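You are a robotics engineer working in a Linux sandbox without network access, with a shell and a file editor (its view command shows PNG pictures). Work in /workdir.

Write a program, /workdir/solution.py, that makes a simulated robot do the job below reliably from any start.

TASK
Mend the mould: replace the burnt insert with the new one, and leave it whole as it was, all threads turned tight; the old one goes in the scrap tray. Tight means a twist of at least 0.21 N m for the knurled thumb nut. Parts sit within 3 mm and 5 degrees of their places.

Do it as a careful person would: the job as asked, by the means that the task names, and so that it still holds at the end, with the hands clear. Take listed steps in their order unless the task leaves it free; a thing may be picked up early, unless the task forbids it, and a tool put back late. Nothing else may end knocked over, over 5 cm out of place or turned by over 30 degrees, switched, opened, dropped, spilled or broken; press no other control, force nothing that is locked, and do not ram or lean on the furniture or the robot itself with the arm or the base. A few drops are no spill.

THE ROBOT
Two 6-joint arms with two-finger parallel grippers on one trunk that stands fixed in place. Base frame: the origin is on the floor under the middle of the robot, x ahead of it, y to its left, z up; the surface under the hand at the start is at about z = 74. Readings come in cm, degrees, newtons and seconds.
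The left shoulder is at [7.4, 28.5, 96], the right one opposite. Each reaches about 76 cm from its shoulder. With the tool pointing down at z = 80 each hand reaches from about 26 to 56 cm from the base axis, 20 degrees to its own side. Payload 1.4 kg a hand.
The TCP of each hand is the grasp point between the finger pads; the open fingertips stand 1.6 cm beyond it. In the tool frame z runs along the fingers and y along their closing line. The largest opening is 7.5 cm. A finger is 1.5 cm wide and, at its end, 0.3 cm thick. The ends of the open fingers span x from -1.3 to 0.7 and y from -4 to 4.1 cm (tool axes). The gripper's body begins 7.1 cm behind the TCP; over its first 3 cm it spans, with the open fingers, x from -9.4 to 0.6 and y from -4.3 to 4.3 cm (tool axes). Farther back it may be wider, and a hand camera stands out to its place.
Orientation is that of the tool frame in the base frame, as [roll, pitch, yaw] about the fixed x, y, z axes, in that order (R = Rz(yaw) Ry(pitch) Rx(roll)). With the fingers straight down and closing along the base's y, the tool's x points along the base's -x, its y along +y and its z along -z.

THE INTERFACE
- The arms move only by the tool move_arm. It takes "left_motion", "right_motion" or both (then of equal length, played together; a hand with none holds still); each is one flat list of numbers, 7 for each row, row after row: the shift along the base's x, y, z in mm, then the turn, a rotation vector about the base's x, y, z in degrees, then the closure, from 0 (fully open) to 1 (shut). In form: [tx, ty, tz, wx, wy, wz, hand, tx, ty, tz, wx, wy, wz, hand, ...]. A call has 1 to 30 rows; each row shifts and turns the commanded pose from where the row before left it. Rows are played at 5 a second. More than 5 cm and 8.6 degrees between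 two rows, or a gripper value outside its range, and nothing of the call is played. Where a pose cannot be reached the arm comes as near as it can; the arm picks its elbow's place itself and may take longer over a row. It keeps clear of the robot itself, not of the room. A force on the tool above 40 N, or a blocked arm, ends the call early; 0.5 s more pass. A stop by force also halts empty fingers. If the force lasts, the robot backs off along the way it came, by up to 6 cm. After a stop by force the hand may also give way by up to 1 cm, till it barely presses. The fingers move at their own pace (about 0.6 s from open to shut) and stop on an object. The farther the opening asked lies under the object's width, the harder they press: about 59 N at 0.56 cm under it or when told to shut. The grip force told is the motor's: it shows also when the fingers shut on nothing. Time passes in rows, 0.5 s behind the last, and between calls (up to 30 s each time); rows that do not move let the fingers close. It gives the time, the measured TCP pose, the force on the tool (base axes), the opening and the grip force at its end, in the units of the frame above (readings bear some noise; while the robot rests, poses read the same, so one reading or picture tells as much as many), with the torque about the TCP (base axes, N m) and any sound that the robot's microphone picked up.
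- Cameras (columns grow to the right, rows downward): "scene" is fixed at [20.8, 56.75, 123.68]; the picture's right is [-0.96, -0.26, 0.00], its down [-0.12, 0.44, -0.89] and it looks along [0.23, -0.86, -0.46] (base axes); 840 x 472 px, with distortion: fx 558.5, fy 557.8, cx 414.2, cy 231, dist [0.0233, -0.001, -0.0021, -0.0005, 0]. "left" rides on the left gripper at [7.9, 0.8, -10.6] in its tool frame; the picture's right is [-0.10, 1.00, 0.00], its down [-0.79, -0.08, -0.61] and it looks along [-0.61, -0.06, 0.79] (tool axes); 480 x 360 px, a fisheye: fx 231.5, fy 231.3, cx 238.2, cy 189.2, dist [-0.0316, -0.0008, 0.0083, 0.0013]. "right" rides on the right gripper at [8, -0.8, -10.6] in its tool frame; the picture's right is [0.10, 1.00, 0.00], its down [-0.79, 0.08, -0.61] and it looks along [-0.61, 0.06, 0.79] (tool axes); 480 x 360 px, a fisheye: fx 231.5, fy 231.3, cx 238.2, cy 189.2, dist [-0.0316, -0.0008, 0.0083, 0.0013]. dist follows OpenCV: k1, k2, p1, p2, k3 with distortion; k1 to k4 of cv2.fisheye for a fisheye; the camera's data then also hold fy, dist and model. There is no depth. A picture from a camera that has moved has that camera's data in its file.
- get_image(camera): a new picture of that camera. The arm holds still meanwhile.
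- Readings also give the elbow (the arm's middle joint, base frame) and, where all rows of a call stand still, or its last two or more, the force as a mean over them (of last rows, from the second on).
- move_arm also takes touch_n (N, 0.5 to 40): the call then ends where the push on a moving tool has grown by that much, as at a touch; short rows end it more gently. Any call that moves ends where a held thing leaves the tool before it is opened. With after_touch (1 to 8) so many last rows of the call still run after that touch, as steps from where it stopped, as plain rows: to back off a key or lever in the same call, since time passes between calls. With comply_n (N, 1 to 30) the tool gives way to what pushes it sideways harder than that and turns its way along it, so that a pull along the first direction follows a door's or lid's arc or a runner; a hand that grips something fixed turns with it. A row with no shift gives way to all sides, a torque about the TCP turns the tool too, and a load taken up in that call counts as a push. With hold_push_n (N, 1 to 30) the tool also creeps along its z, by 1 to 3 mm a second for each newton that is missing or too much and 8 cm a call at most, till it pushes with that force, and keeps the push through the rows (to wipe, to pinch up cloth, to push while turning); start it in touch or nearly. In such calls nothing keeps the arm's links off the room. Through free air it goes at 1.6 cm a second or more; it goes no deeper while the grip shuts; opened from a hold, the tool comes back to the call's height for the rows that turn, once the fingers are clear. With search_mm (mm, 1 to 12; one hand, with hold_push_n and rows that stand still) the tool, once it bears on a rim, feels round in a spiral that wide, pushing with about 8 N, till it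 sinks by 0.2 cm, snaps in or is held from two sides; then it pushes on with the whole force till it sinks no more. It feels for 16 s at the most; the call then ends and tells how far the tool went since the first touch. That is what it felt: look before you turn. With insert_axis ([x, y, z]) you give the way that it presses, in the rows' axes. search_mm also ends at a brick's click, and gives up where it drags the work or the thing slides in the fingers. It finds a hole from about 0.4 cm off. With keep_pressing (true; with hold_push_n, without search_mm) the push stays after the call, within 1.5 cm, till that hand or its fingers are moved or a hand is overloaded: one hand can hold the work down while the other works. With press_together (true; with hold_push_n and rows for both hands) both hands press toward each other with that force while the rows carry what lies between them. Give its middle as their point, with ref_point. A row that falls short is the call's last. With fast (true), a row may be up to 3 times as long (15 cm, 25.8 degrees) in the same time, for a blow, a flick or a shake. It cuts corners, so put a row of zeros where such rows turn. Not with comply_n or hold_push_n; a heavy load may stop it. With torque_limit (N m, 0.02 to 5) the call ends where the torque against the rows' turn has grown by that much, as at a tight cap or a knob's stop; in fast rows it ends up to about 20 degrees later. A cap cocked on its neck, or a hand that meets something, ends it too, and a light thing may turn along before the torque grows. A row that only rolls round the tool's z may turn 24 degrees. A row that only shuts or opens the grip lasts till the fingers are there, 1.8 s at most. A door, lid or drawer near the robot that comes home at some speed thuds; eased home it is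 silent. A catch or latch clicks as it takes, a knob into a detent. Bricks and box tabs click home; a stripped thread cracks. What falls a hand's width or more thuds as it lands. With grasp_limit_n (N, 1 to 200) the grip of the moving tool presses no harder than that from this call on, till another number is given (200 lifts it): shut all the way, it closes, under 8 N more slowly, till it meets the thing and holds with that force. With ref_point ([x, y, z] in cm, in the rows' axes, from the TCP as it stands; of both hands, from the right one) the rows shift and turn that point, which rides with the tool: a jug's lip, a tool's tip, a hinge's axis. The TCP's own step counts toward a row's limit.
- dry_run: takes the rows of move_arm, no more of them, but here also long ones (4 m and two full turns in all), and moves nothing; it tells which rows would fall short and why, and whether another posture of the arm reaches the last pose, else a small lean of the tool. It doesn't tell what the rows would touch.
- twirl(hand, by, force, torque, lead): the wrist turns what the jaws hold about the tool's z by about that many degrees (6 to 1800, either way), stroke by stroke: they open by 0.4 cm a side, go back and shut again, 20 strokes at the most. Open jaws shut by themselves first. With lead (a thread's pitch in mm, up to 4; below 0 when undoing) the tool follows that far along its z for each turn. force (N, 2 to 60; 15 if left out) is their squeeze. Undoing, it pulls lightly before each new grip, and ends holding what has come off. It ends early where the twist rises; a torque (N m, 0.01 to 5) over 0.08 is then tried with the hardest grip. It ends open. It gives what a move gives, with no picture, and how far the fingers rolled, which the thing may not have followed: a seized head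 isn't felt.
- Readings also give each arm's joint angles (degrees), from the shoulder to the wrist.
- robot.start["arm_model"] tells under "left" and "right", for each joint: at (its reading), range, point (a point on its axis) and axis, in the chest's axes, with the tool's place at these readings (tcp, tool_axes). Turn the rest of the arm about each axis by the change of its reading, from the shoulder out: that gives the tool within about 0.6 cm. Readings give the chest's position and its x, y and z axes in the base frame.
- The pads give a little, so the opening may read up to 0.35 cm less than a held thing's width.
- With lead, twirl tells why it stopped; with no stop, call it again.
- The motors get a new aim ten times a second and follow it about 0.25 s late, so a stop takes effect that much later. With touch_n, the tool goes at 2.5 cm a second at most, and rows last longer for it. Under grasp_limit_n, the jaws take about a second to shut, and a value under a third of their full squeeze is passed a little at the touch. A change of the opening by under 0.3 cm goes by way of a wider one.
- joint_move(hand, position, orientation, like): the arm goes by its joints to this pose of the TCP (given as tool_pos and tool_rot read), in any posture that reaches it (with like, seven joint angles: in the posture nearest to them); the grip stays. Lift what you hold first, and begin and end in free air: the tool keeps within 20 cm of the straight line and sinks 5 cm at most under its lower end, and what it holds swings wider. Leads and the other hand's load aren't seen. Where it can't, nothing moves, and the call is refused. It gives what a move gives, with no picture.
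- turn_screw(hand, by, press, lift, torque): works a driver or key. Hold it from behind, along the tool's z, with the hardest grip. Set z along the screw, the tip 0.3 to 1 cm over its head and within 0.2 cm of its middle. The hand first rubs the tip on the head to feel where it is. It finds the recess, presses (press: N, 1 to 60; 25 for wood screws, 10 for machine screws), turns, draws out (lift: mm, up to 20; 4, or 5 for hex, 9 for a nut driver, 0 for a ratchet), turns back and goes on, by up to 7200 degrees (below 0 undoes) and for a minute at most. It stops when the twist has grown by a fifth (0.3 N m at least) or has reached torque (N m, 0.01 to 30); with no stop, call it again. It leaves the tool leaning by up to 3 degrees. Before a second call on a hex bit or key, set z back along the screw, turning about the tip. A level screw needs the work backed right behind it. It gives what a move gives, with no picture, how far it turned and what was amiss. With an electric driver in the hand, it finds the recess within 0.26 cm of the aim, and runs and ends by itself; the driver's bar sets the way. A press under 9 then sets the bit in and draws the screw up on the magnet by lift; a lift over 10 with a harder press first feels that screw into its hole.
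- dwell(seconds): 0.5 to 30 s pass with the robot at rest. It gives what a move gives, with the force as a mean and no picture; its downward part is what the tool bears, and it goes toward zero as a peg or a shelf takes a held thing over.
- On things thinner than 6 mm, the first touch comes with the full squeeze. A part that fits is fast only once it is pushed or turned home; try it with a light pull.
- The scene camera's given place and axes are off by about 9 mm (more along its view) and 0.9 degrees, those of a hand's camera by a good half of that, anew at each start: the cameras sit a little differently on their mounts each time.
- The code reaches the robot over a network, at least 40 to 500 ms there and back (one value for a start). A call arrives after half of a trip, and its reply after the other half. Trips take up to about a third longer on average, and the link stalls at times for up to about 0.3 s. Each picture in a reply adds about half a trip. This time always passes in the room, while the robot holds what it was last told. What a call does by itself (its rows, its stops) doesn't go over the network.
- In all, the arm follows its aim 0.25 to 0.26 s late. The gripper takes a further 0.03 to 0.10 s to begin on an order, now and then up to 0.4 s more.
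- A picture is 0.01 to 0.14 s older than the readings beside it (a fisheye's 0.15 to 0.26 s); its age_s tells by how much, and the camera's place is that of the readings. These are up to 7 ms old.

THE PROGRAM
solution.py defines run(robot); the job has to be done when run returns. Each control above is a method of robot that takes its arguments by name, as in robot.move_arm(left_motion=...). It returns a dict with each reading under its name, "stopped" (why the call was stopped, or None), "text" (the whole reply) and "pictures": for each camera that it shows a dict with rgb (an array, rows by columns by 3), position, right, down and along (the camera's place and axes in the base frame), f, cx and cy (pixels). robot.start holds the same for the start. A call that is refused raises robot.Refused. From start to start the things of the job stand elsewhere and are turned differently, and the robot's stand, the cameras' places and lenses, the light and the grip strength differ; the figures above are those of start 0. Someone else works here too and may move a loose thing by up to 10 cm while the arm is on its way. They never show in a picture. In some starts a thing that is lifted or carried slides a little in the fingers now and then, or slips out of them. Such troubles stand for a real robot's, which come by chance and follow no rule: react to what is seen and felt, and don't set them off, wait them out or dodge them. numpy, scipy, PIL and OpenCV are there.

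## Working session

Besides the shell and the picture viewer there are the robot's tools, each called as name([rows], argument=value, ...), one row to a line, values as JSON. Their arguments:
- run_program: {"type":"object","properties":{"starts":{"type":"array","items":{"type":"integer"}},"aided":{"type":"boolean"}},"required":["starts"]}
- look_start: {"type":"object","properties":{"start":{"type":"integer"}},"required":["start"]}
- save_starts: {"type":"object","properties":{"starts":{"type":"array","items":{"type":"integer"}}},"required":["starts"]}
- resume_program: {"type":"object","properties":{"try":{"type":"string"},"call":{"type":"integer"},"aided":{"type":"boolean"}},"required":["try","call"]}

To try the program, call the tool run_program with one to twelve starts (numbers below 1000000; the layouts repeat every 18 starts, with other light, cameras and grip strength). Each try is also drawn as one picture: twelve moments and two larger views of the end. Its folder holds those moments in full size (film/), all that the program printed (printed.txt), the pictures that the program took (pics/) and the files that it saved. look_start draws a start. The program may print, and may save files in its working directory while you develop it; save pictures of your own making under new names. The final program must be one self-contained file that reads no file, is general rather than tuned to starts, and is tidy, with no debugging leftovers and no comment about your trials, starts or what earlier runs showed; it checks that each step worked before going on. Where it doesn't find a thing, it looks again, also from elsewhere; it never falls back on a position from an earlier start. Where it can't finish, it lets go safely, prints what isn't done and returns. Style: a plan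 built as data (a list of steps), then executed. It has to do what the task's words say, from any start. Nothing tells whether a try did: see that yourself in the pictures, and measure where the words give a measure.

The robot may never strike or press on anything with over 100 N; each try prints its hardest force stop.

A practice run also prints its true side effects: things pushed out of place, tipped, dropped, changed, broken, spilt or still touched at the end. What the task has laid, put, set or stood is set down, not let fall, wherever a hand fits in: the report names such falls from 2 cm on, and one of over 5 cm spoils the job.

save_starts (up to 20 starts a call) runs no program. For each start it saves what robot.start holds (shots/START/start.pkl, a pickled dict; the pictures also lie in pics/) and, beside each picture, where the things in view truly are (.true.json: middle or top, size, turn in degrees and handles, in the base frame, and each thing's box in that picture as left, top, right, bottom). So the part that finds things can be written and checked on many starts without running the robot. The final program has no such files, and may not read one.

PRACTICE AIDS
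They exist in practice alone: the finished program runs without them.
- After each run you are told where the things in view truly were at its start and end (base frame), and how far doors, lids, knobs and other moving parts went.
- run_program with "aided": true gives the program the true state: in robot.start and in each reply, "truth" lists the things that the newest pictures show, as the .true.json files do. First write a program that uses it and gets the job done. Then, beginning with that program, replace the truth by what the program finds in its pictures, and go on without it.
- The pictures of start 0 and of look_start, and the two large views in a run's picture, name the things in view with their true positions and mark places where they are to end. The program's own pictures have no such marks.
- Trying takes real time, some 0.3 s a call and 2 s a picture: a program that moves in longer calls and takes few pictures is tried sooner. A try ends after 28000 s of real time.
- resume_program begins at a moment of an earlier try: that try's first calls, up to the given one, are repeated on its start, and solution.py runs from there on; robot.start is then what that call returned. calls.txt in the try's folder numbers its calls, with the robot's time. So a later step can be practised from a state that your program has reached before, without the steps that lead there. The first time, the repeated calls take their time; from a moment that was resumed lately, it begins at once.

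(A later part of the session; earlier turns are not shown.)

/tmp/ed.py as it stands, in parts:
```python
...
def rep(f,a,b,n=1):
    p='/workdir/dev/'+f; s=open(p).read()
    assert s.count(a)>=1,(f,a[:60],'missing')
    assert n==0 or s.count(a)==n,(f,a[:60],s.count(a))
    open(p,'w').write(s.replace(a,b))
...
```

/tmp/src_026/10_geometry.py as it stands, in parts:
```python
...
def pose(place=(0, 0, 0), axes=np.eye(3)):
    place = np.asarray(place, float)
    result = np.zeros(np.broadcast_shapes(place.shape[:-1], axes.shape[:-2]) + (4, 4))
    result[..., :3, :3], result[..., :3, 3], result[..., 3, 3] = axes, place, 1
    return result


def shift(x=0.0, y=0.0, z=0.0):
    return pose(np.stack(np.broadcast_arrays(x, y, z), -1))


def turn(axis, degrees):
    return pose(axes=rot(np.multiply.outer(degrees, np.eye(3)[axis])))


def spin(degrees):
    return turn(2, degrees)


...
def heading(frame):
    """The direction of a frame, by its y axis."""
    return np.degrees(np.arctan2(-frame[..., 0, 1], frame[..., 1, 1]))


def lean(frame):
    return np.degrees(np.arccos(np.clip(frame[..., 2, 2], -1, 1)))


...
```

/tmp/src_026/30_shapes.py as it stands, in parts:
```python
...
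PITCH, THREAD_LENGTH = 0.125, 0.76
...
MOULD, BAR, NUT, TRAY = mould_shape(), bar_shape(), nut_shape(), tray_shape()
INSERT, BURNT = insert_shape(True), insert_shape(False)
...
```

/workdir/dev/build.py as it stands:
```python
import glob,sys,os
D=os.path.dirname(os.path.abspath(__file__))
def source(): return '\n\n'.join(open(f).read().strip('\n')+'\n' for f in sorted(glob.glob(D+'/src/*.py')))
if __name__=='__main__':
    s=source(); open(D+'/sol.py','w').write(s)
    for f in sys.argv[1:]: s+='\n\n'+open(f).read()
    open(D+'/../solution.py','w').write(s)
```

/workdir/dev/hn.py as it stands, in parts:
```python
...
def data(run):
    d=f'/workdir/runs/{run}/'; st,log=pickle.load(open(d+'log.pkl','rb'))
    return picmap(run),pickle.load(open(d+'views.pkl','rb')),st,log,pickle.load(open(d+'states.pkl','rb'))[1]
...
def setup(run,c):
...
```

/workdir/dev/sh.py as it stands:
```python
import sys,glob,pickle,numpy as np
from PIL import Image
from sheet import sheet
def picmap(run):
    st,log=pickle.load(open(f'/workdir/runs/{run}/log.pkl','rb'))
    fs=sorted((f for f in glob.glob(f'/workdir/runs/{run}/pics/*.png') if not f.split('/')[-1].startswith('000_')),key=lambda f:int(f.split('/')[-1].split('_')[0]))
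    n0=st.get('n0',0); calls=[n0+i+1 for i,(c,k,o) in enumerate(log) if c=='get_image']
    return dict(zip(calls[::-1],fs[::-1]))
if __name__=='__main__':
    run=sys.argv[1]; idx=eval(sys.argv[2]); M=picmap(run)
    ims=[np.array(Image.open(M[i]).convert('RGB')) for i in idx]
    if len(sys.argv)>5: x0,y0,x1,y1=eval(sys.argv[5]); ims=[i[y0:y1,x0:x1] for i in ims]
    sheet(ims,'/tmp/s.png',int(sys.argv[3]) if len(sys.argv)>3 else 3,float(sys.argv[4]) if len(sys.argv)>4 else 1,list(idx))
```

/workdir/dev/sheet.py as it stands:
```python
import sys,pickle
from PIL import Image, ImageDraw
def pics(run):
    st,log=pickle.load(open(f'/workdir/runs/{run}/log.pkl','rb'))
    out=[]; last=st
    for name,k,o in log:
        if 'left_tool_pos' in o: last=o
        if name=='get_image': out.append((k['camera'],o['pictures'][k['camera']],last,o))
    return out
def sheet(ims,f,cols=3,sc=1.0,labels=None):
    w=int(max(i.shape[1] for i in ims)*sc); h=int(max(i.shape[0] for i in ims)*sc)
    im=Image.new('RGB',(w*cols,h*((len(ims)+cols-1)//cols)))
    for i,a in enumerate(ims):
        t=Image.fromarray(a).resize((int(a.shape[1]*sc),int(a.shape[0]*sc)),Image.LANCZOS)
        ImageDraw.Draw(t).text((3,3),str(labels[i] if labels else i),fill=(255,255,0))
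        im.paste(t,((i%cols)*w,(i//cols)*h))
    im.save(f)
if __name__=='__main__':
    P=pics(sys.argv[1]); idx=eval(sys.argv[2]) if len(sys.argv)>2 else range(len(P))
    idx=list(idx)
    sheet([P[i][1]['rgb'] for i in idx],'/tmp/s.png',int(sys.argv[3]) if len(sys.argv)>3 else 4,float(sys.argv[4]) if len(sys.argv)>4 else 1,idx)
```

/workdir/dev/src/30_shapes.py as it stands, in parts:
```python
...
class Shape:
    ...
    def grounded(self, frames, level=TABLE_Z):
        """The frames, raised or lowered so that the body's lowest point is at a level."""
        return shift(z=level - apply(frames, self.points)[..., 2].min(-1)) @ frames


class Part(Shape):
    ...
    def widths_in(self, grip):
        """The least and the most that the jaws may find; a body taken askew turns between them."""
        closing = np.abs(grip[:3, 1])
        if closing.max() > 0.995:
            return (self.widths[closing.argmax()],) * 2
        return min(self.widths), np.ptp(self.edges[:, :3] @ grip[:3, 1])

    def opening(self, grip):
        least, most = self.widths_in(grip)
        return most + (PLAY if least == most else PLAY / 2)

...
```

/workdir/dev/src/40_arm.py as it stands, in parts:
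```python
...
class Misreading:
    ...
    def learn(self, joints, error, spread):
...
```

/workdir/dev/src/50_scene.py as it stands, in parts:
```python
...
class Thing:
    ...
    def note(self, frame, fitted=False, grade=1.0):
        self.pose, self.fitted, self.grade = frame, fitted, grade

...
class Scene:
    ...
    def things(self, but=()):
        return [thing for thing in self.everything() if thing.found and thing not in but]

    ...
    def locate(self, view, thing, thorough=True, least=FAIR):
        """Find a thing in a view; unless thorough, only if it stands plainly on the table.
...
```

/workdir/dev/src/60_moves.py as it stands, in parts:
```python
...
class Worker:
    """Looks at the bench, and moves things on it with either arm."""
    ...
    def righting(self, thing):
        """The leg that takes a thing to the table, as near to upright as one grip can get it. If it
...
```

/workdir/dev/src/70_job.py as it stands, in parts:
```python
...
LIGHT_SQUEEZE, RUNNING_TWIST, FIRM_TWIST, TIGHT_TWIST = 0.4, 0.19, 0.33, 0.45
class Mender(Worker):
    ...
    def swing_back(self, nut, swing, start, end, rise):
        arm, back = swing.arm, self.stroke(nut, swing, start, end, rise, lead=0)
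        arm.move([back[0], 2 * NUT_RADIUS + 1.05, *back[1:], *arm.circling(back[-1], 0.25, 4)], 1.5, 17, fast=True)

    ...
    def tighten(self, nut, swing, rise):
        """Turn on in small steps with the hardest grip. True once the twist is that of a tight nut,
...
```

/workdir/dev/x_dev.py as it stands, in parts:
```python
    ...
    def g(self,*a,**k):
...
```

```bash
cd /workdir/dev && cat src/70_job.py; cat x_dev.py x_slip.py hn.py
```

```text
# ---------------------------------------------------------------- the job

Swing = namedtuple("Swing", "arm grip low high")
LIGHT_SQUEEZE, RUNNING_TWIST, FIRM_TWIST, TIGHT_TWIST = 0.4, 0.19, 0.33, 0.45


class Mender(Worker):
    """The steps of the job. Each looks at how things stand, so it can be run again after a trouble,
    and raises Trouble unless it has seen that it worked."""

    # ---- working at a stud

    def swing_for(self, nut):
        """The hand and grip that give the longest strokes round a nut's stud, and their ends."""
        home, yaws, best = self.scene.home(nut), span(180, 5), (0, None)
        for arm in self.arms:
            middle = arm.chain.bearing(home) - heading(home)
            easy = self.effort(arm, nut, self.on_stud(nut, middle + yaws, THREAD_LENGTH), NUT.grips) < 15
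            for grip, usable in zip(NUT.grips, easy.T):
                runs = [list(run) for ok, run in itertools.groupby(range(len(yaws)), lambda i: usable[i]) if ok]
                low, high = yaws[max(runs, key=len)][[0, -1]] + (5, -5) if runs else (0, 0)
                low, high = max(low, (low + high) / 2 - 100), min(high, (low + high) / 2 + 100)
                swing = Swing(arm, grip, middle + low, middle + high)
                merit = high - low - (180 - lean(grip)) - 0.3 * norm(home[:2, 3] - arm.chain.points[0, :2])
                if merit > best[0] and high - low > 50:
                    best = merit, swing
        if best[1] is None:
            raise Trouble(f"no hand can turn the {nut.name}")
        return best[1]

    def on_stud(self, nut, yaw, rise):
        return self.scene.home(nut) @ shift(z=rise) @ spin(yaw)

    def stroke(self, nut, swing, start, end, rise, press=0.0, lead=PITCH):
        """The aims of a stroke round the stud, which rises by lead for each turn."""
        yaws = np.linspace(start, end, int(abs(end - start) / 15) + 2)
        return swing.arm.aims(self.on_stud(nut, yaws, rise + (yaws - start) / 360 * lead) @ swing.grip, press)

    def swing_back(self, nut, swing, start, end, rise):
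        arm, back = swing.arm, self.stroke(nut, swing, start, end, rise, lead=0)
        arm.move([back[0], 2 * NUT_RADIUS + 1.05, *back[1:], *arm.circling(back[-1], 0.25, 4)], 1.5, 17, fast=True)

    def study(self, nut, swing, start, end):
        """Look at the mould from along a stroke, so that the hand will keep to the stud's axis.
        Gives the views."""
        self.make_way(swing.arm)
        swing.arm.move([2 * NUT_RADIUS + PLAY])
        views = []
        for yaw in (start, (start + end) / 2, end):
            self.travel(swing.arm, self.on_stud(nut, yaw, HOVER + THREAD_LENGTH) @ swing.grip)
            views.append(self.look(swing.arm))
        return views

    def check_nut(self, nut, swing, start, end):
        """How high the nut stands on its stud, as seen from along a stroke."""
        rises = [self.scene.measure_rise(view, nut) for view in self.study(nut, swing, start, end)]
        rises = [rise for rise in rises if rise is not None]
        if not rises:
            nut.lose()
            raise Trouble(f"the {nut.name} is not seen on its stud")
        self.scene.put_home(nut, np.median(rises))
        return np.median(rises)

    def reach_for(self, nut, swing, start, end):
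        """Bring the fingers round a nut on its stud, at the start of a stroke. Gives its rise."""
        rise = max(self.check_nut(nut, swing, end, start), 0)
        nut.pose = self.on_stud(nut, start, rise)
        self.approach(swing.arm, nut, swing.grip)
        return rise

    def run_off(self, nut):
        """Turn a nut up its stud till it can be lifted off, and stand it on the table."""
        arm, grip, low, high = swing = self.swing_for(nut)
        rise = self.reach_for(nut, swing, low, high)
        rise *= rise > 0.2
        for count in range(int(10 * 360 / (high - low))):
            self.clasp(arm, nut, grip)
            arm.move(self.stroke(nut, swing, low, high, rise, -0.15), 1.0, 16, fast=True)
            rise = min(rise + (high - low) / 360 * PITCH, THREAD_LENGTH)
            nut.pose = self.on_stud(nut, high, rise)
            if rise > THREAD_LENGTH - 0.08 and self.lift(arm, nut, grip, 2.4):
                return self.park(arm)
            self.swing_back(nut, swing, high, low, rise)
            if count == 0:
                self.look(arm)
        raise Trouble(f"the {nut.name} does not come off")

    def start_nut(self, nut, swing):
        """Set a loose nut on its stud and give it a first stroke. It is let go only if it stays on."""
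        arm, grip, low, high = swing
        self.stand_up(nut)
        self.study(nut, swing, low, high)
        loose = self.on_stud(nut, high, THREAD_LENGTH)
        self.fetch(nut, loose[None], [0], [arm], grip[None])
        self.seat(arm, loose, STUD_TIP_Z - NUT_Z - THREAD_LENGTH)
        held = swing._replace(grip=inverse(arm.hold))
        arm.move(self.stroke(nut, held, high, low, THREAD_LENGTH, PRESS, 0), 1.0, 16, fast=True)
        self.look(arm, touching=True)
        miss = gap(loose, nut.pose)
        if norm(miss[:2]) > 0.45 or not -0.5 < miss[2] < 0.3:
            raise Trouble(f"the {nut.name} has left its stud")
        arm.carry(None)
        self.scene.put_home(nut, THREAD_LENGTH)
        self.swing_back(nut, swing, low, high, THREAD_LENGTH)

    def tighten(self, nut, swing, rise):
        """Turn on in small steps with the hardest grip. True once the twist is that of a tight nut,
        or is firm and grows no more because the fingers slip."""
        arm, twists = swing.arm, []
        self.clasp(arm, nut, swing.grip)
        for yaw in np.arange(swing.high - 6, max(swing.high - 73, swing.low), -6):
            aim = arm.aims(self.on_stud(nut, yaw, rise) @ swing.grip)[0]
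            arm.move([aim] * 4)
            twists.append(arm.twist)
            if twists[-1] > TIGHT_TWIST or len(twists) > 3 and min(twists[-4:]) > FIRM_TWIST:
                print(f"The {nut.name} is turned with {twists[-1]:.2f} N m.")
                self.open_up(arm, 2 * NUT_RADIUS + PLAY)
                return True
        self.swing_back(nut, swing, yaw, swing.high, rise)
        return False

    # ---- the steps

    def survey(self):
        for arm in self.arms[::-1]:
            self.rest(arm)
        for arm in self.arms:
            for y, tilt in ((34, -15), (24, -20), (40, -8)):
                self.travel(arm, shift(27, y * arm.outward, TABLE_Z + 18) @ hand_down(0, tilt))
                if arm.calibrate():
                    break
            self.rest(arm)
        for arm, goal in self.outlooks():
            self.look_from(arm, goal)
        if not self.scene.burnt.found:
            raise Trouble("no mould with a burnt insert is to be seen")
        self.find(self.scene.spare)
        self.find(self.scene.tray)
        self.scene.foreign = ~self.scene.bare

    def unscrew(self, name):
        nut = self.scene.named(name)
        self.find(nut)
        if nut.fitted:
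            self.run_off(nut)
        self.stand_up(nut)

    def lay_aside(self, name):
        self.stand_up(self.scene.named(name))

    def scrap(self, name):
        thing, tray = self.scene.named(name), self.scene.tray

        def in_tray():
            self.find(tray)
            self.find(thing)
            place = apply(inverse(tray.pose) @ thing.pose, thing.shape.middle)
            return np.abs(place[:2]).max() < 4.7 and place[2] < 3.3

        def places():
            x, y, yaw = grid(span(2, 1), span(2, 1), np.arange(0, 360, 15)).T
            inside = np.abs(apply(shift(x, y) @ spin(yaw), thing.shape.points)[..., :2]).max((1, 2)) < 4.5
            frames = (tray.pose @ shift(x, y, 0.4) @ spin(yaw))[inside]
            room = self.scene.heights([thing, tray], 0).elbowroom(apply(frames, thing.shape.filling))
            return frames, 1.5 * np.hypot(x, y)[inside] + 20 * np.maximum(0.8 - room, 0)

        if in_tray():
            return
        _, arm, _, _, goal = self.fetch(thing, *places(), self.arms, thing.shape.grips)
        self.travel(arm, shift(z=4.2) @ goal @ inverse(arm.hold))
        if not self.scene.locate(self.look(arm), tray, least=FAIR - 0.1):
            tray.doubt()
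            raise Trouble("the scrap tray is not where it was")
        frames, costs = places()
        costs += self.effort(arm, thing, frames, inverse(arm.hold)[None])[:, 0] + 0.05 * norm(gap(goal, frames)[:, 3:])
        if not np.isfinite(costs).any():
            raise Trouble("the scrap tray is out of this hand's reach")
        self.set_down(arm, frames[costs.argmin()])
        if not in_tray():
            raise Trouble(f"the {thing.name} is not in the tray")

    def fit(self, name, entry):
        scene, thing = self.scene, self.scene.named(name)
        self.find(thing)
        if not scene.at_home(thing):
            leg = self.fetch(thing, scene.home(thing)[None], [0], self.arms, thing.shape.grips)
            self.seat(leg.arm, leg.goal, entry)
            self.let_go(leg.arm)
            self.find(thing)
            if not scene.at_home(thing):
                raise Trouble(f"the {thing.name} does not sit in its place")
        scene.put_home(thing)

    def screw_on(self, name):
        nut = self.scene.named(name)
        self.find(nut)
        arm, grip, low, high = swing = self.swing_for(nut)
        if nut.fitted:
            rise = self.reach_for(nut, swing, high, low)
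        else:
            self.start_nut(nut, swing)
            rise = THREAD_LENGTH
        for _ in range(int(10 * 360 / (high - low))):
            self.clasp(arm, nut, grip, LIGHT_SQUEEZE)
            press = PRESS if rise > THREAD_LENGTH - 0.2 else 0.1
            arm.move(self.stroke(nut, swing, high, low, rise, press), 1.0, 16, fast=True)
            rise -= (high - low) / 360 * PITCH
            rise, down = max(rise, 0), rise < 0 or arm.twist > RUNNING_TWIST
            self.swing_back(nut, swing, low, high, max(rise, 0.1))
            if down and self.tighten(nut, swing, max(rise, 0.1)):
                if self.check_nut(nut, swing, high, low) < 0.22:
                    return
                self.run_off(nut)
                raise Trouble(f"the {nut.name} jammed on its way down")
        raise Trouble(f"the {nut.name} does not get tight")

    def withdraw(self):
        self.recover()
        for arm in self.arms:
            self.rest(arm)


Step = namedtuple("Step", "aim action arguments")
PLAN = [
    Step("find the mould, the new insert and the tray", Mender.survey, ()),
    Step("take off the right nut", Mender.unscrew, ("right nut",)),
    Step("take off the left nut", Mender.unscrew, ("left nut",)),
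    Step("lift off the clamp bar", Mender.lay_aside, ("clamp bar",)),
    Step("put the burnt insert in the scrap tray", Mender.scrap, ("burnt insert",)),
    Step("fit the new insert", Mender.fit, ("new insert", BLOCK_Z - SEAT_Z)),
    Step("put the clamp bar back", Mender.fit, ("clamp bar", STUD_TIP_Z - BAR_Z)),
    Step("screw the left nut tight", Mender.screw_on, ("left nut",)),
    Step("screw the right nut tight", Mender.screw_on, ("right nut",)),
    Step("take the hands away", Mender.withdraw, ()),
]
LET_GO = Step("let go", Mender.abandon, ())
ATTEMPTS = 10


def carry_out(mender, step, attempts=ATTEMPTS):
    for attempt in range(attempts):
        try:
            if attempt:
                mender.recover()
            step.action(mender, *step.arguments)
            return True
        except (Trouble, ValueError, IndexError) as trouble:  # a picture may also defeat the fitting
            print(f"Trying to {step.aim}: {trouble}.")
    return False


def run(robot):
    mender = Mender(robot)
    for number, step in enumerate(PLAN):
        if not carry_out(mender, step):
            if not carry_out(mender, PLAN[-1], 2):
                carry_out(mender, LET_GO, 1)
                carry_out(mender, PLAN[-1], 2)
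            print("Not done: " + "; ".join(left.aim for left in PLAN[number:-1] or PLAN[-1:]) + ".")
            return
    print("The mould is mended.")
# ---- development only: tracing, logging, resuming
import pickle,time,json,os,traceback,copy
np.set_printoptions(precision=2,suppress=True,linewidth=220)
DEV=dict(log=[],truth={},m=None,f=None,depth=0,n=0)
def tr(*a):
    m=DEV['m']
    if DEV['f']: print(f"{m.link.reply['time_s']:6.1f} c{DEV['n']}",'  '*DEV['depth']+' '.join(str(x) for x in a),file=DEV['f'],flush=True)
def dev_truth(thing):
    names={'right nut':'knurled thumb nut','left nut':'knurled thumb nut','new insert':'insert'}
    c=[t for t in DEV['truth'] if t['name']==names.get(thing.name,thing.name)]
    if not c or thing.pose is None: return ''
    sc=DEV['m'].scene; back=DEV.get('M',np.eye(4))@inverse(sc.mould.pose) if 'M' in DEV else np.eye(4)
    p=apply(back@thing.pose,thing.shape.middle); t=min(c,key=lambda t:norm(p-t['centre']))
    return f"[{thing.name} true {t['centre']} yaw {t['yaw']} tilt {t['tilt']} est-true {p-t['centre']} lean {lean(thing.pose):.1f}]"
_call=Link.call
def _logged(self,control,**k):
    o=_call(self,control,**k); DEV['log'].append((control,k,{a:b for a,b in o.items() if a!='pictures'})); DEV['n']+=1
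    if o.get('truth'): DEV['truth']=o['truth']
    ex=[l for l in o['text'].split('\n') if l and not l.startswith(('stops so far','left_','right_','chest','time_s','left joints','right joints','picture'))] if control!='get_image' else []
    if ex: tr('  !!',ex)
    return o
Link.call=_logged
def traced(cls,name,after=None,before=None):
    f=getattr(cls,name)
    def g(self,*a,**k):
        if before: tr(name,before(self,*a,**k)); DEV['depth']+=1
        try: r=f(self,*a,**k)
        finally:
            if before: DEV['depth']-=1
        if after:
            s=after(self,r,*a,**k)
            if s: tr(name,'->',s)
        return r
    setattr(cls,name,g)
def fs(f): return 'None' if f is None else f"{f.share:.2f}/{f.count}"
def pz(T): return f"{T[:3,3]} yaw {heading(T):.0f} tilt {-np.degrees(np.arcsin(T[2,0])):.0f}"
for n in('sight_mould','find_mould'):
    def keep(s,r,*a): DEV['fit']=r
    traced(Scene,n,keep)
KIND={ON_TABLE:'T',NEAR_TABLE:'N',IN_PLACE:'P',ASKEW:'A',LYING:'L',WEDGED:'W'}
def _bf(s,r,view,thing,starts,sigma,*a): DEV['bf']=DEV.get('bf','')+(f" {KIND[sigma]}{r[0]:.2f}" if r[0] else '')
traced(Scene,'best_fit',_bf)
_look=Worker.look
def look(self,arm,**k):
    T,h=arm.tool,arm.hold; DEV['bf']=''; t=time.process_time(); v=_look(self,arm,**k)
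    DEV.setdefault('views',{})[DEV['n']]=(v.eye,[(x.name,x.pose) for x in self.scene.things()])
    tr('look',arm.side[0],pz(arm.tool),fs(DEV.get('fit')),gap(T,arm.tool),*(['hold',v.hold_seen,'SLID'*bool(arm.slid),gap(h,arm.hold),dev_truth(arm.load)] if arm.load else []),f"{time.process_time()-t:.1f}s"); DEV['bf']=''
    return v
Worker.look=look
def _loc(s,r,view,thing,thorough=True,*a,**k):
    b,DEV['bf']=DEV['bf'],''
    return f"{thing.name} {'' if thorough else 'passing'} {r} {thing.grade:.2f} {'fitted'*bool(thing.fitted)} <{b}> {dev_truth(thing)}" if r or thorough else ''
traced(Scene,'locate',_loc)
def _mr(s,r,view,thing):
    b,DEV['bf']=DEV['bf'],''
    return f"{r if r is None else round(r,2)} {b} {dev_truth(thing)}"
traced(Scene,'measure_rise',_mr)
traced(Arm,'settle',lambda s,r,goal,*a:f"miss {gap(s.tool,goal)} lead {s.lead}")
traced(Arm,'calibrate',lambda s,r:f"{r} {s.mount[:3,3]}")
def lg(l): return f"{l.arm.side} cost {l.cost:.1f} from {pz(l.source@l.grip)} to {pz(l.goal@l.grip)} lean {lean(l.source):.0f}>{lean(l.goal):.0f}"
traced(Worker,'route',lambda s,r,thing,*a:f"{thing.name} direct {r[1]} {lg(r[0])}")
traced(Worker,'righting',lambda s,r,thing,*a:f"{thing.name} {lg(r)}")
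traced(Mender,'tighten',lambda s,r,nut,*a:f"{r} {dev_truth(nut)}",lambda s,*a:'')
traced(Worker,'wiggle',lambda s,r,arm,goal,*a:f"{a} {gap(goal,arm.tool@arm.hold)}")
traced(Worker,'snug',lambda s,r,arm,goal:f"{r} {gap(goal,arm.tool@arm.hold)}")
traced(Worker,'lower',lambda s,r,arm,goal,*a:f"{np.array(a)} {r:.2f} off {gap(goal,arm.tool@arm.hold)} F {arm.read('contact_force')}")
traced(Worker,'lift',lambda s,r,arm,thing,*a:f"{r} {dev_truth(thing)}")
Worker.clasp=(lambda f:lambda s,*a:f(*a))(Worker.clasp)
traced(Worker,'clasp',lambda s,r,arm,thing,*a:f"w {arm.width} {arm.read('grip_force')}N {dev_truth(thing)}")
traced(Worker,'approach',lambda s,r,arm,thing,grip:f"miss {gap(arm.tool,thing.pose@grip)}",lambda s,arm,thing,grip:thing.name)
traced(Worker,'set_down',None,lambda s,arm,goal:f"{arm.load.name} {pz(goal)}")
traced(Worker,'seat',None,lambda s,arm,*a:arm.load.name)
traced(Worker,'recover',None,lambda s:'')
traced(Mender,'swing_for',lambda s,r,nut:f"{r.arm.side} tilt {180-lean(r.grip):.0f} {r.low:.0f}..{r.high:.0f}")
def _play(s,r,aims,*a,**k):
    if (k.get('fast') or len(aims)==4) and s.read('grip_force')>5: return f"lag {gap(s.reading,s.aim)} yaw {heading(s.tool):.0f} z {s.reading[2,3]:.2f} F {s.read('contact_force')} T {s.twist:.2f} w {s.width}"
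traced(Arm,'play',_play)
_init=Trouble.__init__
def _tinit(s,*a): _init(s,*a); tr('TROUBLE',*a)
Trouble.__init__=_tinit
def carry_out(mender,step,attempts=ATTEMPTS):
    for attempt in range(attempts):
        try:
            if attempt: mender.recover()
            step.action(mender,*step.arguments); return True
        except Trouble as t: print(f"Trying to {step.aim}: {t}.")
        except (ValueError,IndexError) as t: print('EXCEPTION',t); tr(traceback.format_exc())
    return False
def dev_state(m):
    sc=m.scene; one=lambda t:(t.pose,t.fitted,t.home,t.grade)
    return dict(things={k:([one(t) for t in v] if isinstance(v,list) else one(v)) for k,v in vars(sc).items() if k not in('bare','foreign')},bare=sc.bare.copy(),foreign=sc.foreign,
        arms=[(a.mount,a.aim,a.lead,a.opening,list(a.misreading.seen)) for a in m.arms],M=DEV.get('M'))
def dev_restore(m,s):
    sc=m.scene; sc.bare=s['bare']; sc.foreign=s.get('foreign',sc.foreign); del sc.inserts[len(s['things']['inserts']):]
    if s.get('M') is not None: DEV['M']=s['M']
    for k,v in s['things'].items():
        for t,x in zip(getattr(sc,k),v) if isinstance(v,list) else [(getattr(sc,k),v)]:
            t.pose,t.fitted,t.home,t.grade=x
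            if np.ndim(t.grade): t.grade=float(t.pose is not None)
    if sc.spare.home is not None: sc.spare.home=sc.burnt.home
    for a,(a.mount,a.aim,a.lead,a.opening,seen) in ((a,x) for a,x in zip(m.arms,s['arms'])):
        if seen: a.misreading.seen=seen[:-1]; a.misreading.learn(*seen[-1])
class Proxy:
    def __init__(s,r,start): s.r=r; s.start=start; s.Refused=r.Refused
    def __getattr__(s,n): return getattr(s.r,n)
def run(robot):
    first,last,start=0,len(PLAN),robot.start; states={}
    cfg=json.load(open('/workdir/dev/cfg.json')); last=cfg.get('last',last)
    if robot.start['time_s']>0:
        start,old=pickle.load(open(f"/workdir/runs/{cfg['from']}/states.pkl",'rb'))
        first=min(old,key=lambda k:abs(old[k][1]-robot.start['time_s'])); m=Mender(Proxy(robot,start)); m.link.reply=robot.start; dev_restore(m,old[first][2]); DEV['n']=old[first][0]
    else:
        m=Mender(robot)
        b=[t for t in start.get('truth',[]) if t['name']=='clamp bar']
        if b: DEV['M']=shift(*b[0]['centre'][:2],74)
    DEV['m']=m; DEV['f']=open('trace.txt','w')
    try:
        for i in range(first,last):
            states[i]=(DEV['n'],m.link.reply['time_s'],dev_state(m)); tr('STEP',i,PLAN[i].aim)
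            if not carry_out(m,PLAN[i]): print('FAILED at',PLAN[i].aim); carry_out(m,PLAN[-1]); break
        else: states[last]=(DEV['n'],m.link.reply['time_s'],dev_state(m)); print('done')
    except Exception: tr(traceback.format_exc()); print(traceback.format_exc()[-400:])
    finally:
        pickle.dump((start,states),open('states.pkl','wb')); pickle.dump((start,DEV['log']),open('log.pkl','wb')); pickle.dump(DEV.get('views'),open('views.pkl','wb'))
# ---- experiment: let loads go at random rows, to practise the recovery
SL=dict(rng=None,done={},left=None,load=None)
_real=Link.call
def _slipping(self,control,**k):
    m=DEV['m']
    if control!='move_arm' or m is None or k.get('fast'): return _real(self,control,**k)
    if SL['rng'] is None: SL['rng']=np.random.default_rng(int(abs(self.reply['time_s']*1000+self.reply['right_tool_pos'][0]*1e5)))
    rng=SL['rng']; key=next(a for a in k if a.endswith('_motion')); arm=m.arms[key[0]=='l']; cfg=json.load(open('/workdir/dev/cfg.json'))
    if arm.load is None: SL['load']=None; return _real(self,control,**k)
    names=[f.name for f in traceback.extract_stack()]
    back='fit' in names or 'screw_on' in names; tag=(arm.load.name,back)
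    if SL['load'] is not arm.load:
        SL['load']=arm.load; p=cfg.get('p_nut',.15) if arm.load.shape is NUT else cfg.get('p',.8)
        go=SL['done'].get(tag,0)<cfg.get('max',1) and rng.random()<p
        SL['left']=int(rng.integers(*(cfg.get('rows_back',[14,60]) if back else cfg.get('rows_off',[5,28])))) if go else None
    rows=np.reshape(k[key],(-1,7))
    if SL['left'] is None or 'lower' in names or 'wiggle' in names: return _real(self,control,**k)
    if SL['left']>=len(rows): SL['left']-=len(rows); return _real(self,control,**k)
    n=SL['left']; SL['left']=None; SL['done'][tag]=SL['done'].get(tag,0)+1; c=rows[-1,6]
    if n: _real(self,control,**{key:rows[:n].ravel().tolist()})
    tr('INJECT',arm.load.name,pz(arm.tool@arm.hold))
    o=_real(self,control,**{key:[0]*6+[max(c-1.4/7.5,0)]+([0]*6+[max(c-1.4/7.5,0)])*3+[0]*6+[c]})
    return dict(o,stopped='let go for practice')
Link.call=_slipping
"""offline harness: setup(run,call) -> scene with the poses known then, view (gripper masked), truth in the scene's frame"""
import build,sys,pickle,json,time,glob,functools; exec(build.source())
from sh import picmap
from PIL import Image
from sheet import sheet
np.set_printoptions(precision=2,suppress=True,linewidth=200)
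@functools.lru_cache(2)
def data(run):
    d=f'/workdir/runs/{run}/'; st,log=pickle.load(open(d+'log.pkl','rb'))
    return picmap(run),pickle.load(open(d+'views.pkl','rb')),st,log,pickle.load(open(d+'states.pkl','rb'))[1]
NAMES={'right nut':'knurled thumb nut','left nut':'knurled thumb nut','new insert':'insert'}
class A: pass
def setup(run,c):
    M,views,st,log,states=data(run); j=json.load(open(M[c][:-4]+'.json')); j['rgb']=np.array(Image.open(M[c]).convert('RGB')); v=View(j)
    v.eye,poses=views[c][:2]; side=log[c-1][1]['camera']; S=states[max(states)][2]; arm=A(); arm.side=side; arm.mount=S['arms'][side=='left'][0]; arm.tool=v.eye@inverse(arm.mount)
    r=next(o for _,_,o in log[c-1::-1] if side+'_width' in o); arm.width=r[side+'_width']; arm.force=r[side+'_grip_force']
    tone=View(st['pictures'][side]).tone_at(grid(np.arange(20, 34), span(36, 1), [TABLE_Z])); v.colours=colour_masks(v.rgb,tone); v.rgb*=np.exp(5-tone[2])
    v.free&=~v.cover([apply(arm.tool,p) for p in gripper_pieces(side,arm.width)],1)
    sc=Scene(); P=dict(poses)
    if 'mould' not in P: return None
    sc.set_mould(P['mould']); sc.burnt.home=sc.spare.home=sc.inserts.pop(1).home
    for t in(sc.bar,*sc.nuts,sc.burnt,sc.spare,sc.tray):
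        t.pose=None; t.doubt()
        if t.name in P: t.note(P[t.name],t.home is not None and norm(gap(P[t.name],sc.home(t))[:2])<.02)
    sc.bare=S['bare']
    fit=sc.sight_mould(v); v.sure=fit is not None; v.fit=fit
    back=sc.mould.pose@inverse(S['M']); T=[]
    for t in log[c-1][2].get('truth',[]):
        if 'centre' in t: T.append(dict(t,at=apply(back,np.array(t['centre'],float))))
    return sc,v,arm,T
def err(t,T):
    p=apply(t.pose,t.shape.middle); c=[x for x in T if x['name']==NAMES.get(t.name,t.name)]
    if not c: return None,None
    x=min(c,key=lambda x:norm(x['at']-p)); return p-x['at'],x
def draw(v,things,k=1,box=None):
    im=cv2.resize(v.rgb.astype(np.uint8),None,fx=k,fy=k,interpolation=cv2.INTER_CUBIC)
    for t in things:
        for p in v.pixels(moved(t.pose,t.shape.visible(t.pose,v.eye[:3,3]))[:,:3]): cv2.circle(im,tuple(np.round((p+.5)*k-.5).astype(int).tolist()),1,(255,0,255),-1)
    return im
LAST=[]
_bf=Scene.best_fit
def bf(s,v,t,st,sig,tk):
    r=_bf(s,v,t,st,sig,tk); LAST.append(({ON_TABLE:'T',NEAR_TABLE:'N',IN_PLACE:'P',ASKEW:'A',LYING:'L',WEDGED:'W'}[sig],round(float(r[0]),2))); return r
Scene.best_fit=bf
```

```bash
cd /workdir/dev && cat > /tmp/e.py <<'E'
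from ed import *
rep('src/70_job.py','''            rise -= (high - low) / 360 * PITCH
            rise, down = max(rise, 0), rise < 0 or arm.twist > RUNNING_TWIST
            self.swing_back(nut, swing, low, high, max(rise, 0.1))
            if down and self.tighten(nut, swing, max(rise, 0.1)):
''','''            to_go -= (high - low) / 360 * PITCH
            rise, down = max(to_go, 0.1), to_go < 0 or arm.twist > RUNNING_TWIST
            self.swing_back(nut, swing, low, high, rise)
            if down and self.tighten(nut, swing, rise):
''')
rep('src/70_job.py','''            rise = THREAD_LENGTH
        for _ in range''','''            rise = THREAD_LENGTH
        to_go = rise
        for _ in range''')
E
cat ed.py; PYTHONPATH=.:$PYTHONPATH python3 /tmp/e.py; diff /tmp/src_026/70_job.py src/70_job.py; python3 build.py x_dev.py; (python3 mock.py "[0,1,2,3,4,6,7,8]" > /tmp/m1.txt 2>&1 & python3 mock.py "[9,10,11,12,13,15,16,17]" > /tmp/m2.txt 2>&1; wait); cat /tmp/m1.txt /tmp/m2.txt | cut -c1-160 | head -70
```

```text
import sys
def rep(f,a,b,n=1):
    p='/workdir/dev/'+f; s=open(p).read()
    assert s.count(a)>=1,(f,a[:60],'missing')
    assert n==0 or s.count(a)==n,(f,a[:60],s.count(a))
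    open(p,'w').write(s.replace(a,b))
def between(f,a,b,new):
    p='/workdir/dev/'+f; s=open(p).read()
    i=s.index(a); j=s.index(b,i+1) if b else len(s)
    open(p,'w').write(s[:i]+new+s[j:])
11,14d10
<     def __init__(self, robot):
<         super().__init__(robot)
<         self.biases = {}
< 
29d24
<                 merit += 25 * (self.key(nut, swing) in self.biases)
36,39d30
<     @staticmethod
<     def key(nut, swing):
<         return nut, swing.arm, round(lean(swing.grip))
< 
80,89d70
<     def learn_bias(self, nut, swing):
<         """Note how far off the camera sees the clasped nut while the stud holds it in its true place."""
<         truly, nut.fitted = nut.pose, False
<         swing.arm.carry(nut, swing.grip)
<         view = self.look(swing.arm)
<         if view.sure and view.hold_seen and not swing.arm.slid:
<             self.biases[self.key(nut, swing)] = np.clip(gap(truly, nut.pose)[:3], -0.25, 0.25)
<         swing.arm.carry(None)
<         nut.note(truly, True)
< 
100,101d80
<             if count == 1 and rise < 0.2:
<                 self.learn_bias(nut, swing)
116,118c95,96
<         goal = shift(*self.biases.get(self.key(nut, swing), np.zeros(3))) @ loose
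<         self.seat(arm, goal, STUD_TIP_Z - NUT_Z - THREAD_LENGTH)
<         held = swing._replace(grip=inverse(loose) @ goal @ inverse(arm.hold))
---
>         self.seat(arm, loose, STUD_TIP_Z - NUT_Z - THREAD_LENGTH)
>         held = swing._replace(grip=inverse(arm.hold))
224a203
>         to_go = rise
229c208,209
<             rise, twist = max(rise - (high - low) / 360 * PITCH, 0.1), arm.twist
---
>             to_go -= (high - low) / 360 * PITCH
>             rise, down = max(to_go, 0.1), to_go < 0 or arm.twist > RUNNING_TWIST
231c211
<             if twist > RUNNING_TWIST and self.tighten(nut, swing, rise):
---
>             if down and self.tighten(nut, swing, rise):
The left nut is turned with 0.50 N m.
The right nut is turned with 0.50 N m.
0 True:145 True:288 True:312 True:342 True:412 True:446 True:620 True:800 True:804 277 17s
The left nut is turned with 0.50 N m.
The right nut is turned with 0.50 N m.
1 True:146 True:304 True:333 True:363 True:429 True:464 True:679 True:865 True:869 314 14s
The left nut is turned with 0.50 N m.
The right nut is turned with 0.50 N m.
2 True:145 True:292 True:321 True:356 True:424 True:459 True:670 True:856 True:860 299 13s
The left nut is turned with 0.50 N m.
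The right nut is turned with 0.50 N m.
3 True:146 True:311 True:339 True:399 True:439 True:479 True:662 True:843 True:847 312 19s
The left nut is turned with 0.50 N m.
The right nut is turned with 0.50 N m.
4 True:146 True:292 True:322 True:357 True:423 True:459 True:670 True:856 True:860 299 11s
The left nut is turned with 0.50 N m.
The right nut is turned with 0.50 N m.
6 True:145 True:291 True:320 True:357 True:401 True:438 True:648 True:834 True:838 290 5s
The left nut is turned with 0.50 N m.
The right nut is turned with 0.50 N m.
7 True:146 True:291 True:321 True:356 True:403 True:440 True:650 True:836 True:839 291 7s
The left nut is turned with 0.50 N m.
The right nut is turned with 0.50 N m.
8 True:146 True:303 True:332 True:392 True:461 True:496 True:710 True:896 True:900 326 31s
The left nut is turned with 0.50 N m.
The right nut is turned with 0.50 N m.
9 True:146 True:287 True:312 True:371 True:448 True:483 True:655 True:836 True:840 290 31s
   unreachable aim [ 31.54 -23.74 102.97] [[11.67  6.99 86.2  85.5  89.68 11.76]]
The left nut is turned with 0.50 N m.
The right nut is turned with 0.50 N m.
10 True:146 True:312 True:340 True:371 True:439 True:479 True:663 True:844 True:848 310 13s
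The left nut is turned with 0.50 N m.
The right nut is turned with 0.50 N m.
11 True:146 True:304 True:333 True:395 True:464 True:499 True:713 True:899 True:903 326 30s
The left nut is turned with 0.50 N m.
The right nut is turned with 0.50 N m.
12 True:144 True:302 True:332 True:362 True:400 True:435 True:650 True:836 True:840 304 5s
The left nut is turned with 0.50 N m.
The right nut is turned with 0.50 N m.
13 True:145 True:291 True:321 True:356 True:401 True:439 True:649 True:835 True:838 290 5s
The left nut is turned with 0.50 N m.
The right nut is turned with 0.50 N m.
15 True:145 True:300 True:329 True:389 True:437 True:472 True:684 True:870 True:874 312 20s
The left nut is turned with 0.50 N m.
The right nut is turned with 0.50 N m.
16 True:145 True:304 True:334 True:364 True:432 True:467 True:681 True:867 True:871 314 15s
   unreachable aim [ 30.79 -24.6  102.67] [[10.27  5.6  88.32 85.5  89.57 10.25]]
The left nut is turned with 0.50 N m.
The right nut is turned with 0.50 N m.
17 True:145 True:311 True:339 True:400 True:442 True:482 True:664 True:845 True:849 312 19s
```

```bash
cd /workdir/dev && grep -a -n "TROUBLE" ../runs/026_start340/trace.txt | head -8; cat > /tmp/t340.py <<'E'
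import sys; sys.path.insert(0,'/workdir/dev')
import os; os.chdir('/workdir/dev')
from hn import *
run='026_start340'
M,views,st,log,states=data(run)
sc,v,arm,T=setup(run,300)
print([(t.name,t.pose[:3,3],round(float(lean(t.pose))),t.fitted) for t in sc.things() if t.name!='insert'])
class R:
    start=st; Refused=Exception
w=Worker(R()); w.scene=sc
S=states[max(states)][2]
for a,x in zip(w.arms,S['arms']):
    a.mount=x[0]; seen=x[4]; a.misreading.seen=seen[:-1]; a.misreading.learn(*seen[-1])
for n in sc.nuts:
    if not n.found: 
        print('locate',n.name,sc.locate(v,n))
    if n.found and not n.fitted and lean(n.pose)>4:
        t=time.process_time()
        l=w.righting(n); print(n.name,n.pose[:3,3],lean(n.pose),l.arm.side,l.cost,(l.source@l.grip)[:3,3],lean(l.source@l.grip),heading(l.source@l.grip),l.goal[:3,3],lean(l.goal),NUT.widths_in(l.grip),time.process_time()-t)
E
python3 /tmp/t340.py 2>&1 | head -20
```

```text
236: 632.9 c293   TROUBLE the left nut slipped out of the fingers
243: 646.2 c300 TROUBLE no hand can take the left nut from where it lies
250: 656.6 c304 TROUBLE no hand can take the left nut from where it lies
257: 666.5 c308 TROUBLE no hand can take the left nut from where it lies
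264: 676.8 c312 TROUBLE no hand can take the left nut from where it lies
271: 686.5 c316 TROUBLE no hand can take the left nut from where it lies
278: 696.4 c320 TROUBLE no hand can take the left nut from where it lies
287: 712.7 c326 TROUBLE no hand can take the left nut from where it lies
[('mould', array([ 47.34, -12.2 ,  74.  ]), 0, False), ('clamp bar', array([ 47.34, -12.2 ,  78.27]), 0, np.True_), ('right nut', array([ 45.99, -33.94,  74.11]), 0, np.False_), ('left nut', array([49.67,  5.73, 73.99]), 0, np.False_), ('burnt insert', array([42.11, 12.89, 74.51]), 1, np.False_), ('new insert', array([ 44.24, -12.  ,  76.  ]), 0, np.True_), ('scrap tray', array([41.85, 12.82, 73.86]), 0, False)]
```

```bash
cd /workdir/dev && sed -n 230,258p ../runs/026_start340/trace.txt | cut -c1-230; sed -i 's/    if not n.found: /    if n.name=="left nut": /; s/print(.locate.,n.name,sc.locate(v,n))/n.upset=True; print("locate",n.name,sc.locate(v,n),LAST)/; s/setup(run,300)/setup(run,int(sys.argv[1]))/' /tmp/t340.py; python3 /tmp/t340.py 300 2>&1 | tail -n +2 | head; python3 /tmp/t340.py 304 2>&1 | tail -n +2| head
```

```text
 624.1 c288 approach -> miss [-0.11  0.08 -0.32 -0.01 -0.01 -0.07]
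 625.6 c289 clasp -> w 2.75 50.2N [left nut true [52.7, 10.5, 75.1] yaw -11.0 tilt 0 est-true [ 0.03  0.   -0.1 ] lean 0.1]
 628.6 c291 look l [53.55  9.94 78.88] yaw -1 tilt 20 0.94/137 [ 0.04  0.11  0.04 -0.01 -0.02  0.05] hold True  [-0.   -0.04  0.03  0.03 -0.05 -0.02] [left nut true [52.5, 10.5, 77.4] yaw -11.0 tilt 0 est-true [ 0.06 -0.02 -0.01] 
 628.6 c291 lift -> True [left nut true [52.5, 10.5, 77.4] yaw -11.0 tilt 0 est-true [ 0.06 -0.02 -0.01] lean 0.1]
 628.6 c291 seat left nut
 631.3 c292     !! ['stopped in row 9 (left hand): the held thing left the tool; the commanded pose is now the measured one']
 632.9 c293   TROUBLE the left nut slipped out of the fingers
 632.9 c293 recover 
 641.7 c298 look l [46.14  4.34 86.76] yaw -32 tilt 12 0.93/359 [-0.04 -0.13 -0.01  0.13 -0.15  0.01] 0.2s
 641.7 c298 locate -> left nut  True 0.72  < T0.75 A0.87> [left nut true [48.5, 6.1, 75.3] yaw 125.0 tilt 48 est-true [ 0.15 -0.05 -0.25] lean 0.0]
 646.2 c300 look l [48.51  5.03 89.28] yaw 20 tilt 12 0.89/353 [-0.12 -0.17  0.08 -0.01  0.37 -0.21] 0.2s
 646.2 c300 locate -> left nut  True 0.92  < T0.78 T0.77 T0.75 A0.95 L0.78> [left nut true [48.5, 6.1, 75.3] yaw 125.0 tilt 48 est-true [ 0.2   0.14 -0.44] lean 47.5]
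 646.2 c300 swing_for -> left tilt 20 -111..39
 646.2 c300 TROUBLE no hand can take the left nut from where it lies
 646.2 c300 recover 
 652.1 c302 look l [45.35  8.18 86.91] yaw -29 tilt 12 0.96/338 [-0.08 -0.08  0.03 -0.03 -0.05 -0.05] 0.2s
 652.1 c302 locate -> left nut  True 0.70  < P0.07 T0.71 A0.86> [left nut true [48.5, 6.1, 75.3] yaw 125.0 tilt 48 est-true [ 0.17 -0.08 -0.27] lean 0.0]
 656.6 c304 look l [48.77  5.27 89.32] yaw 21 tilt 12 0.91/355 [ 0.02 -0.03  0.   -0.09  0.06  0.03] 0.1s
 656.6 c304 locate -> left nut  True 0.92  < T0.71 T0.73 T0.70 A0.95 L0.75> [left nut true [48.5, 6.1, 75.3] yaw 125.0 tilt 48 est-true [ 0.13  0.1  -0.28] lean 48.1]
 656.6 c304 swing_for -> left tilt 20 -111..39
 656.6 c304 TROUBLE no hand can take the left nut from where it lies
 656.6 c304 recover 
 662.0 c306 look l [45.47  8.24 86.79] yaw -29 tilt 12 0.95/336 [ 0.06  0.06  0.   -0.   -0.03  0.09] 0.2s
 662.0 c306 locate -> left nut  False 0.00  < A0.87> [left nut true [48.5, 6.1, 75.3] yaw 125.0 tilt 48 est-true [ 0.13  0.1  -0.28] lean 48.1]
 666.5 c308 look l [47.99  5.81 89.31] yaw 21 tilt 12 0.91/356 [-0.01 -0.02  0.04 -0.04  0.15 -0.04] 0.2s
 666.5 c308 locate -> left nut  True 0.88  < T0.75 T0.74 A0.91 L0.77> [left nut true [48.5, 6.1, 75.3] yaw 125.0 tilt 48 est-true [ 0.21  0.14 -0.42] lean 48.9]
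 666.5 c308 swing_for -> left tilt 20 -111..39
 666.5 c308 TROUBLE no hand can take the left nut from where it lies
 666.5 c308 recover 
locate left nut True [('T', 0.78), ('P', 0.0), ('T', 0.77), ('T', 0.75), ('A', 0.95), ('L', 0.78)]
left nut [48.86  6.21 74.6 ] 47.494452221243876 left 14.638535127791656 [49.74  6.05 76.37] 163.34155501795394 -40.967047623337805 [54.   10.   74.13] 9.999999999999975 (2.8, 2.8) 0.42402004000000026
locate left nut True [('T', 0.71), ('P', 0.0), ('T', 0.73), ('T', 0.7), ('A', 0.95), ('L', 0.75)]
left nut [48.83  6.19 74.61] 48.12798034654027 left 15.889215366254248 [49.74  6.05 76.37] 162.9321454808103 -40.12267359956249 [54.   10.   74.13] 9.999999999999975 (2.8, 2.8) 0.318537125
```

```bash
cd /workdir/dev && cat >> /tmp/t340.py <<'E'
n=sc.nuts[1]; NUT.stages=[]
t=time.process_time()
l=w.righting(n); print('pinch',n.name,n.pose[:3,3],lean(n.pose),l.arm.side,l.cost,(l.source@l.grip)[:3,3],lean(l.source@l.grip),heading(l.source@l.grip),l.goal[:3,3],lean(l.goal),NUT.widths_in(l.grip),NUT.opening(l.grip),time.process_time()-t)
for P in (INSERT,BAR,NUT):
    print([ (np.round(P.widths_in(g[0]),2).tolist(), np.round(P.widths_in(g[-1]),2).tolist()) for g in [P.grips]+P.odd_grips])
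th=sc.spare; INSERT.stages=[]
th.note(INSERT.grounded(shift(38,-12,0)@spin(20)@turn(0,90)))
t=time.process_time()
l=w.righting(th); print('pinch',th.name,l.arm.side,l.cost,(l.source@l.grip)[:3,3],lean(l.source@l.grip),heading(l.source@l.grip),l.goal[:3,3],lean(l.goal),INSERT.widths_in(l.grip),INSERT.opening(l.grip),time.process_time()-t)
E
python3 /tmp/t340.py 300 2>&1 | tail -n +2 | head
```

```text
locate left nut True [('T', 0.78), ('P', 0.0), ('T', 0.77), ('T', 0.75), ('A', 0.95), ('L', 0.78)]
left nut [48.86  6.21 74.6 ] 47.494452221243876 left 14.638535127791656 [49.74  6.05 76.37] 163.34155501795394 -40.967047623337805 [54.   10.   74.13] 9.999999999999975 (2.8, 2.8) 0.2954455340000002
pinch left nut [48.86  6.21 74.6 ] 47.494452221243876 left 3.2015338074205206 [49.28  5.98 76.12] 169.99999999999997 -25.967047623337784 [54.  14.  74.6] 47.49445222124389 (2.11, np.float64(2.860384251744599)) 3.610384251744599 1.923860318
[([3.2, 3.2], [3.2, 3.2]), ([3.2, 3.2], [3.2, 3.2]), ([4.6, 4.6], [4.6, 4.6])]
[([1.16, 1.16], [1.16, 1.16]), ([1.16, 1.16], [1.16, 1.16]), ([0.8, 0.8], [0.8, 0.8])]
[([2.8, 2.8], [2.8, 2.8]), ([2.8, 2.8], [2.8, 2.8])]
Traceback (most recent call last):
  File "/tmp/t340.py", line 28, in <module>
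    l=w.righting(th); print('pinch',th.name,l.arm.side,l.cost,(l.source@l.grip)[:3,3],lean(l.source@l.grip),heading(l.source@l.grip),l.goal[:3,3],lean(l.goal),INSERT.widths_in(l.grip),INSERT.opening(l.grip),time.process_time()-t)
  File "<string>", line 1516, in righting
```

```bash
cd /workdir/dev && sed -i 's/shift(38,-12,0)/shift(35,-12,0)/' /tmp/t340.py && python3 /tmp/t340.py 300 2>&1 | tail -n 1; cat cfg.json; python3 build.py x_dev.py
```

```text
pinch new insert right 1.3499999999999976 [ 35.41 -13.98  76.41] 169.99999999999991 20.0 [ 32.  -12.   75.6] 89.99999999999999 (4.0, 4.0) 5.5 9.292138341000001
{}
```

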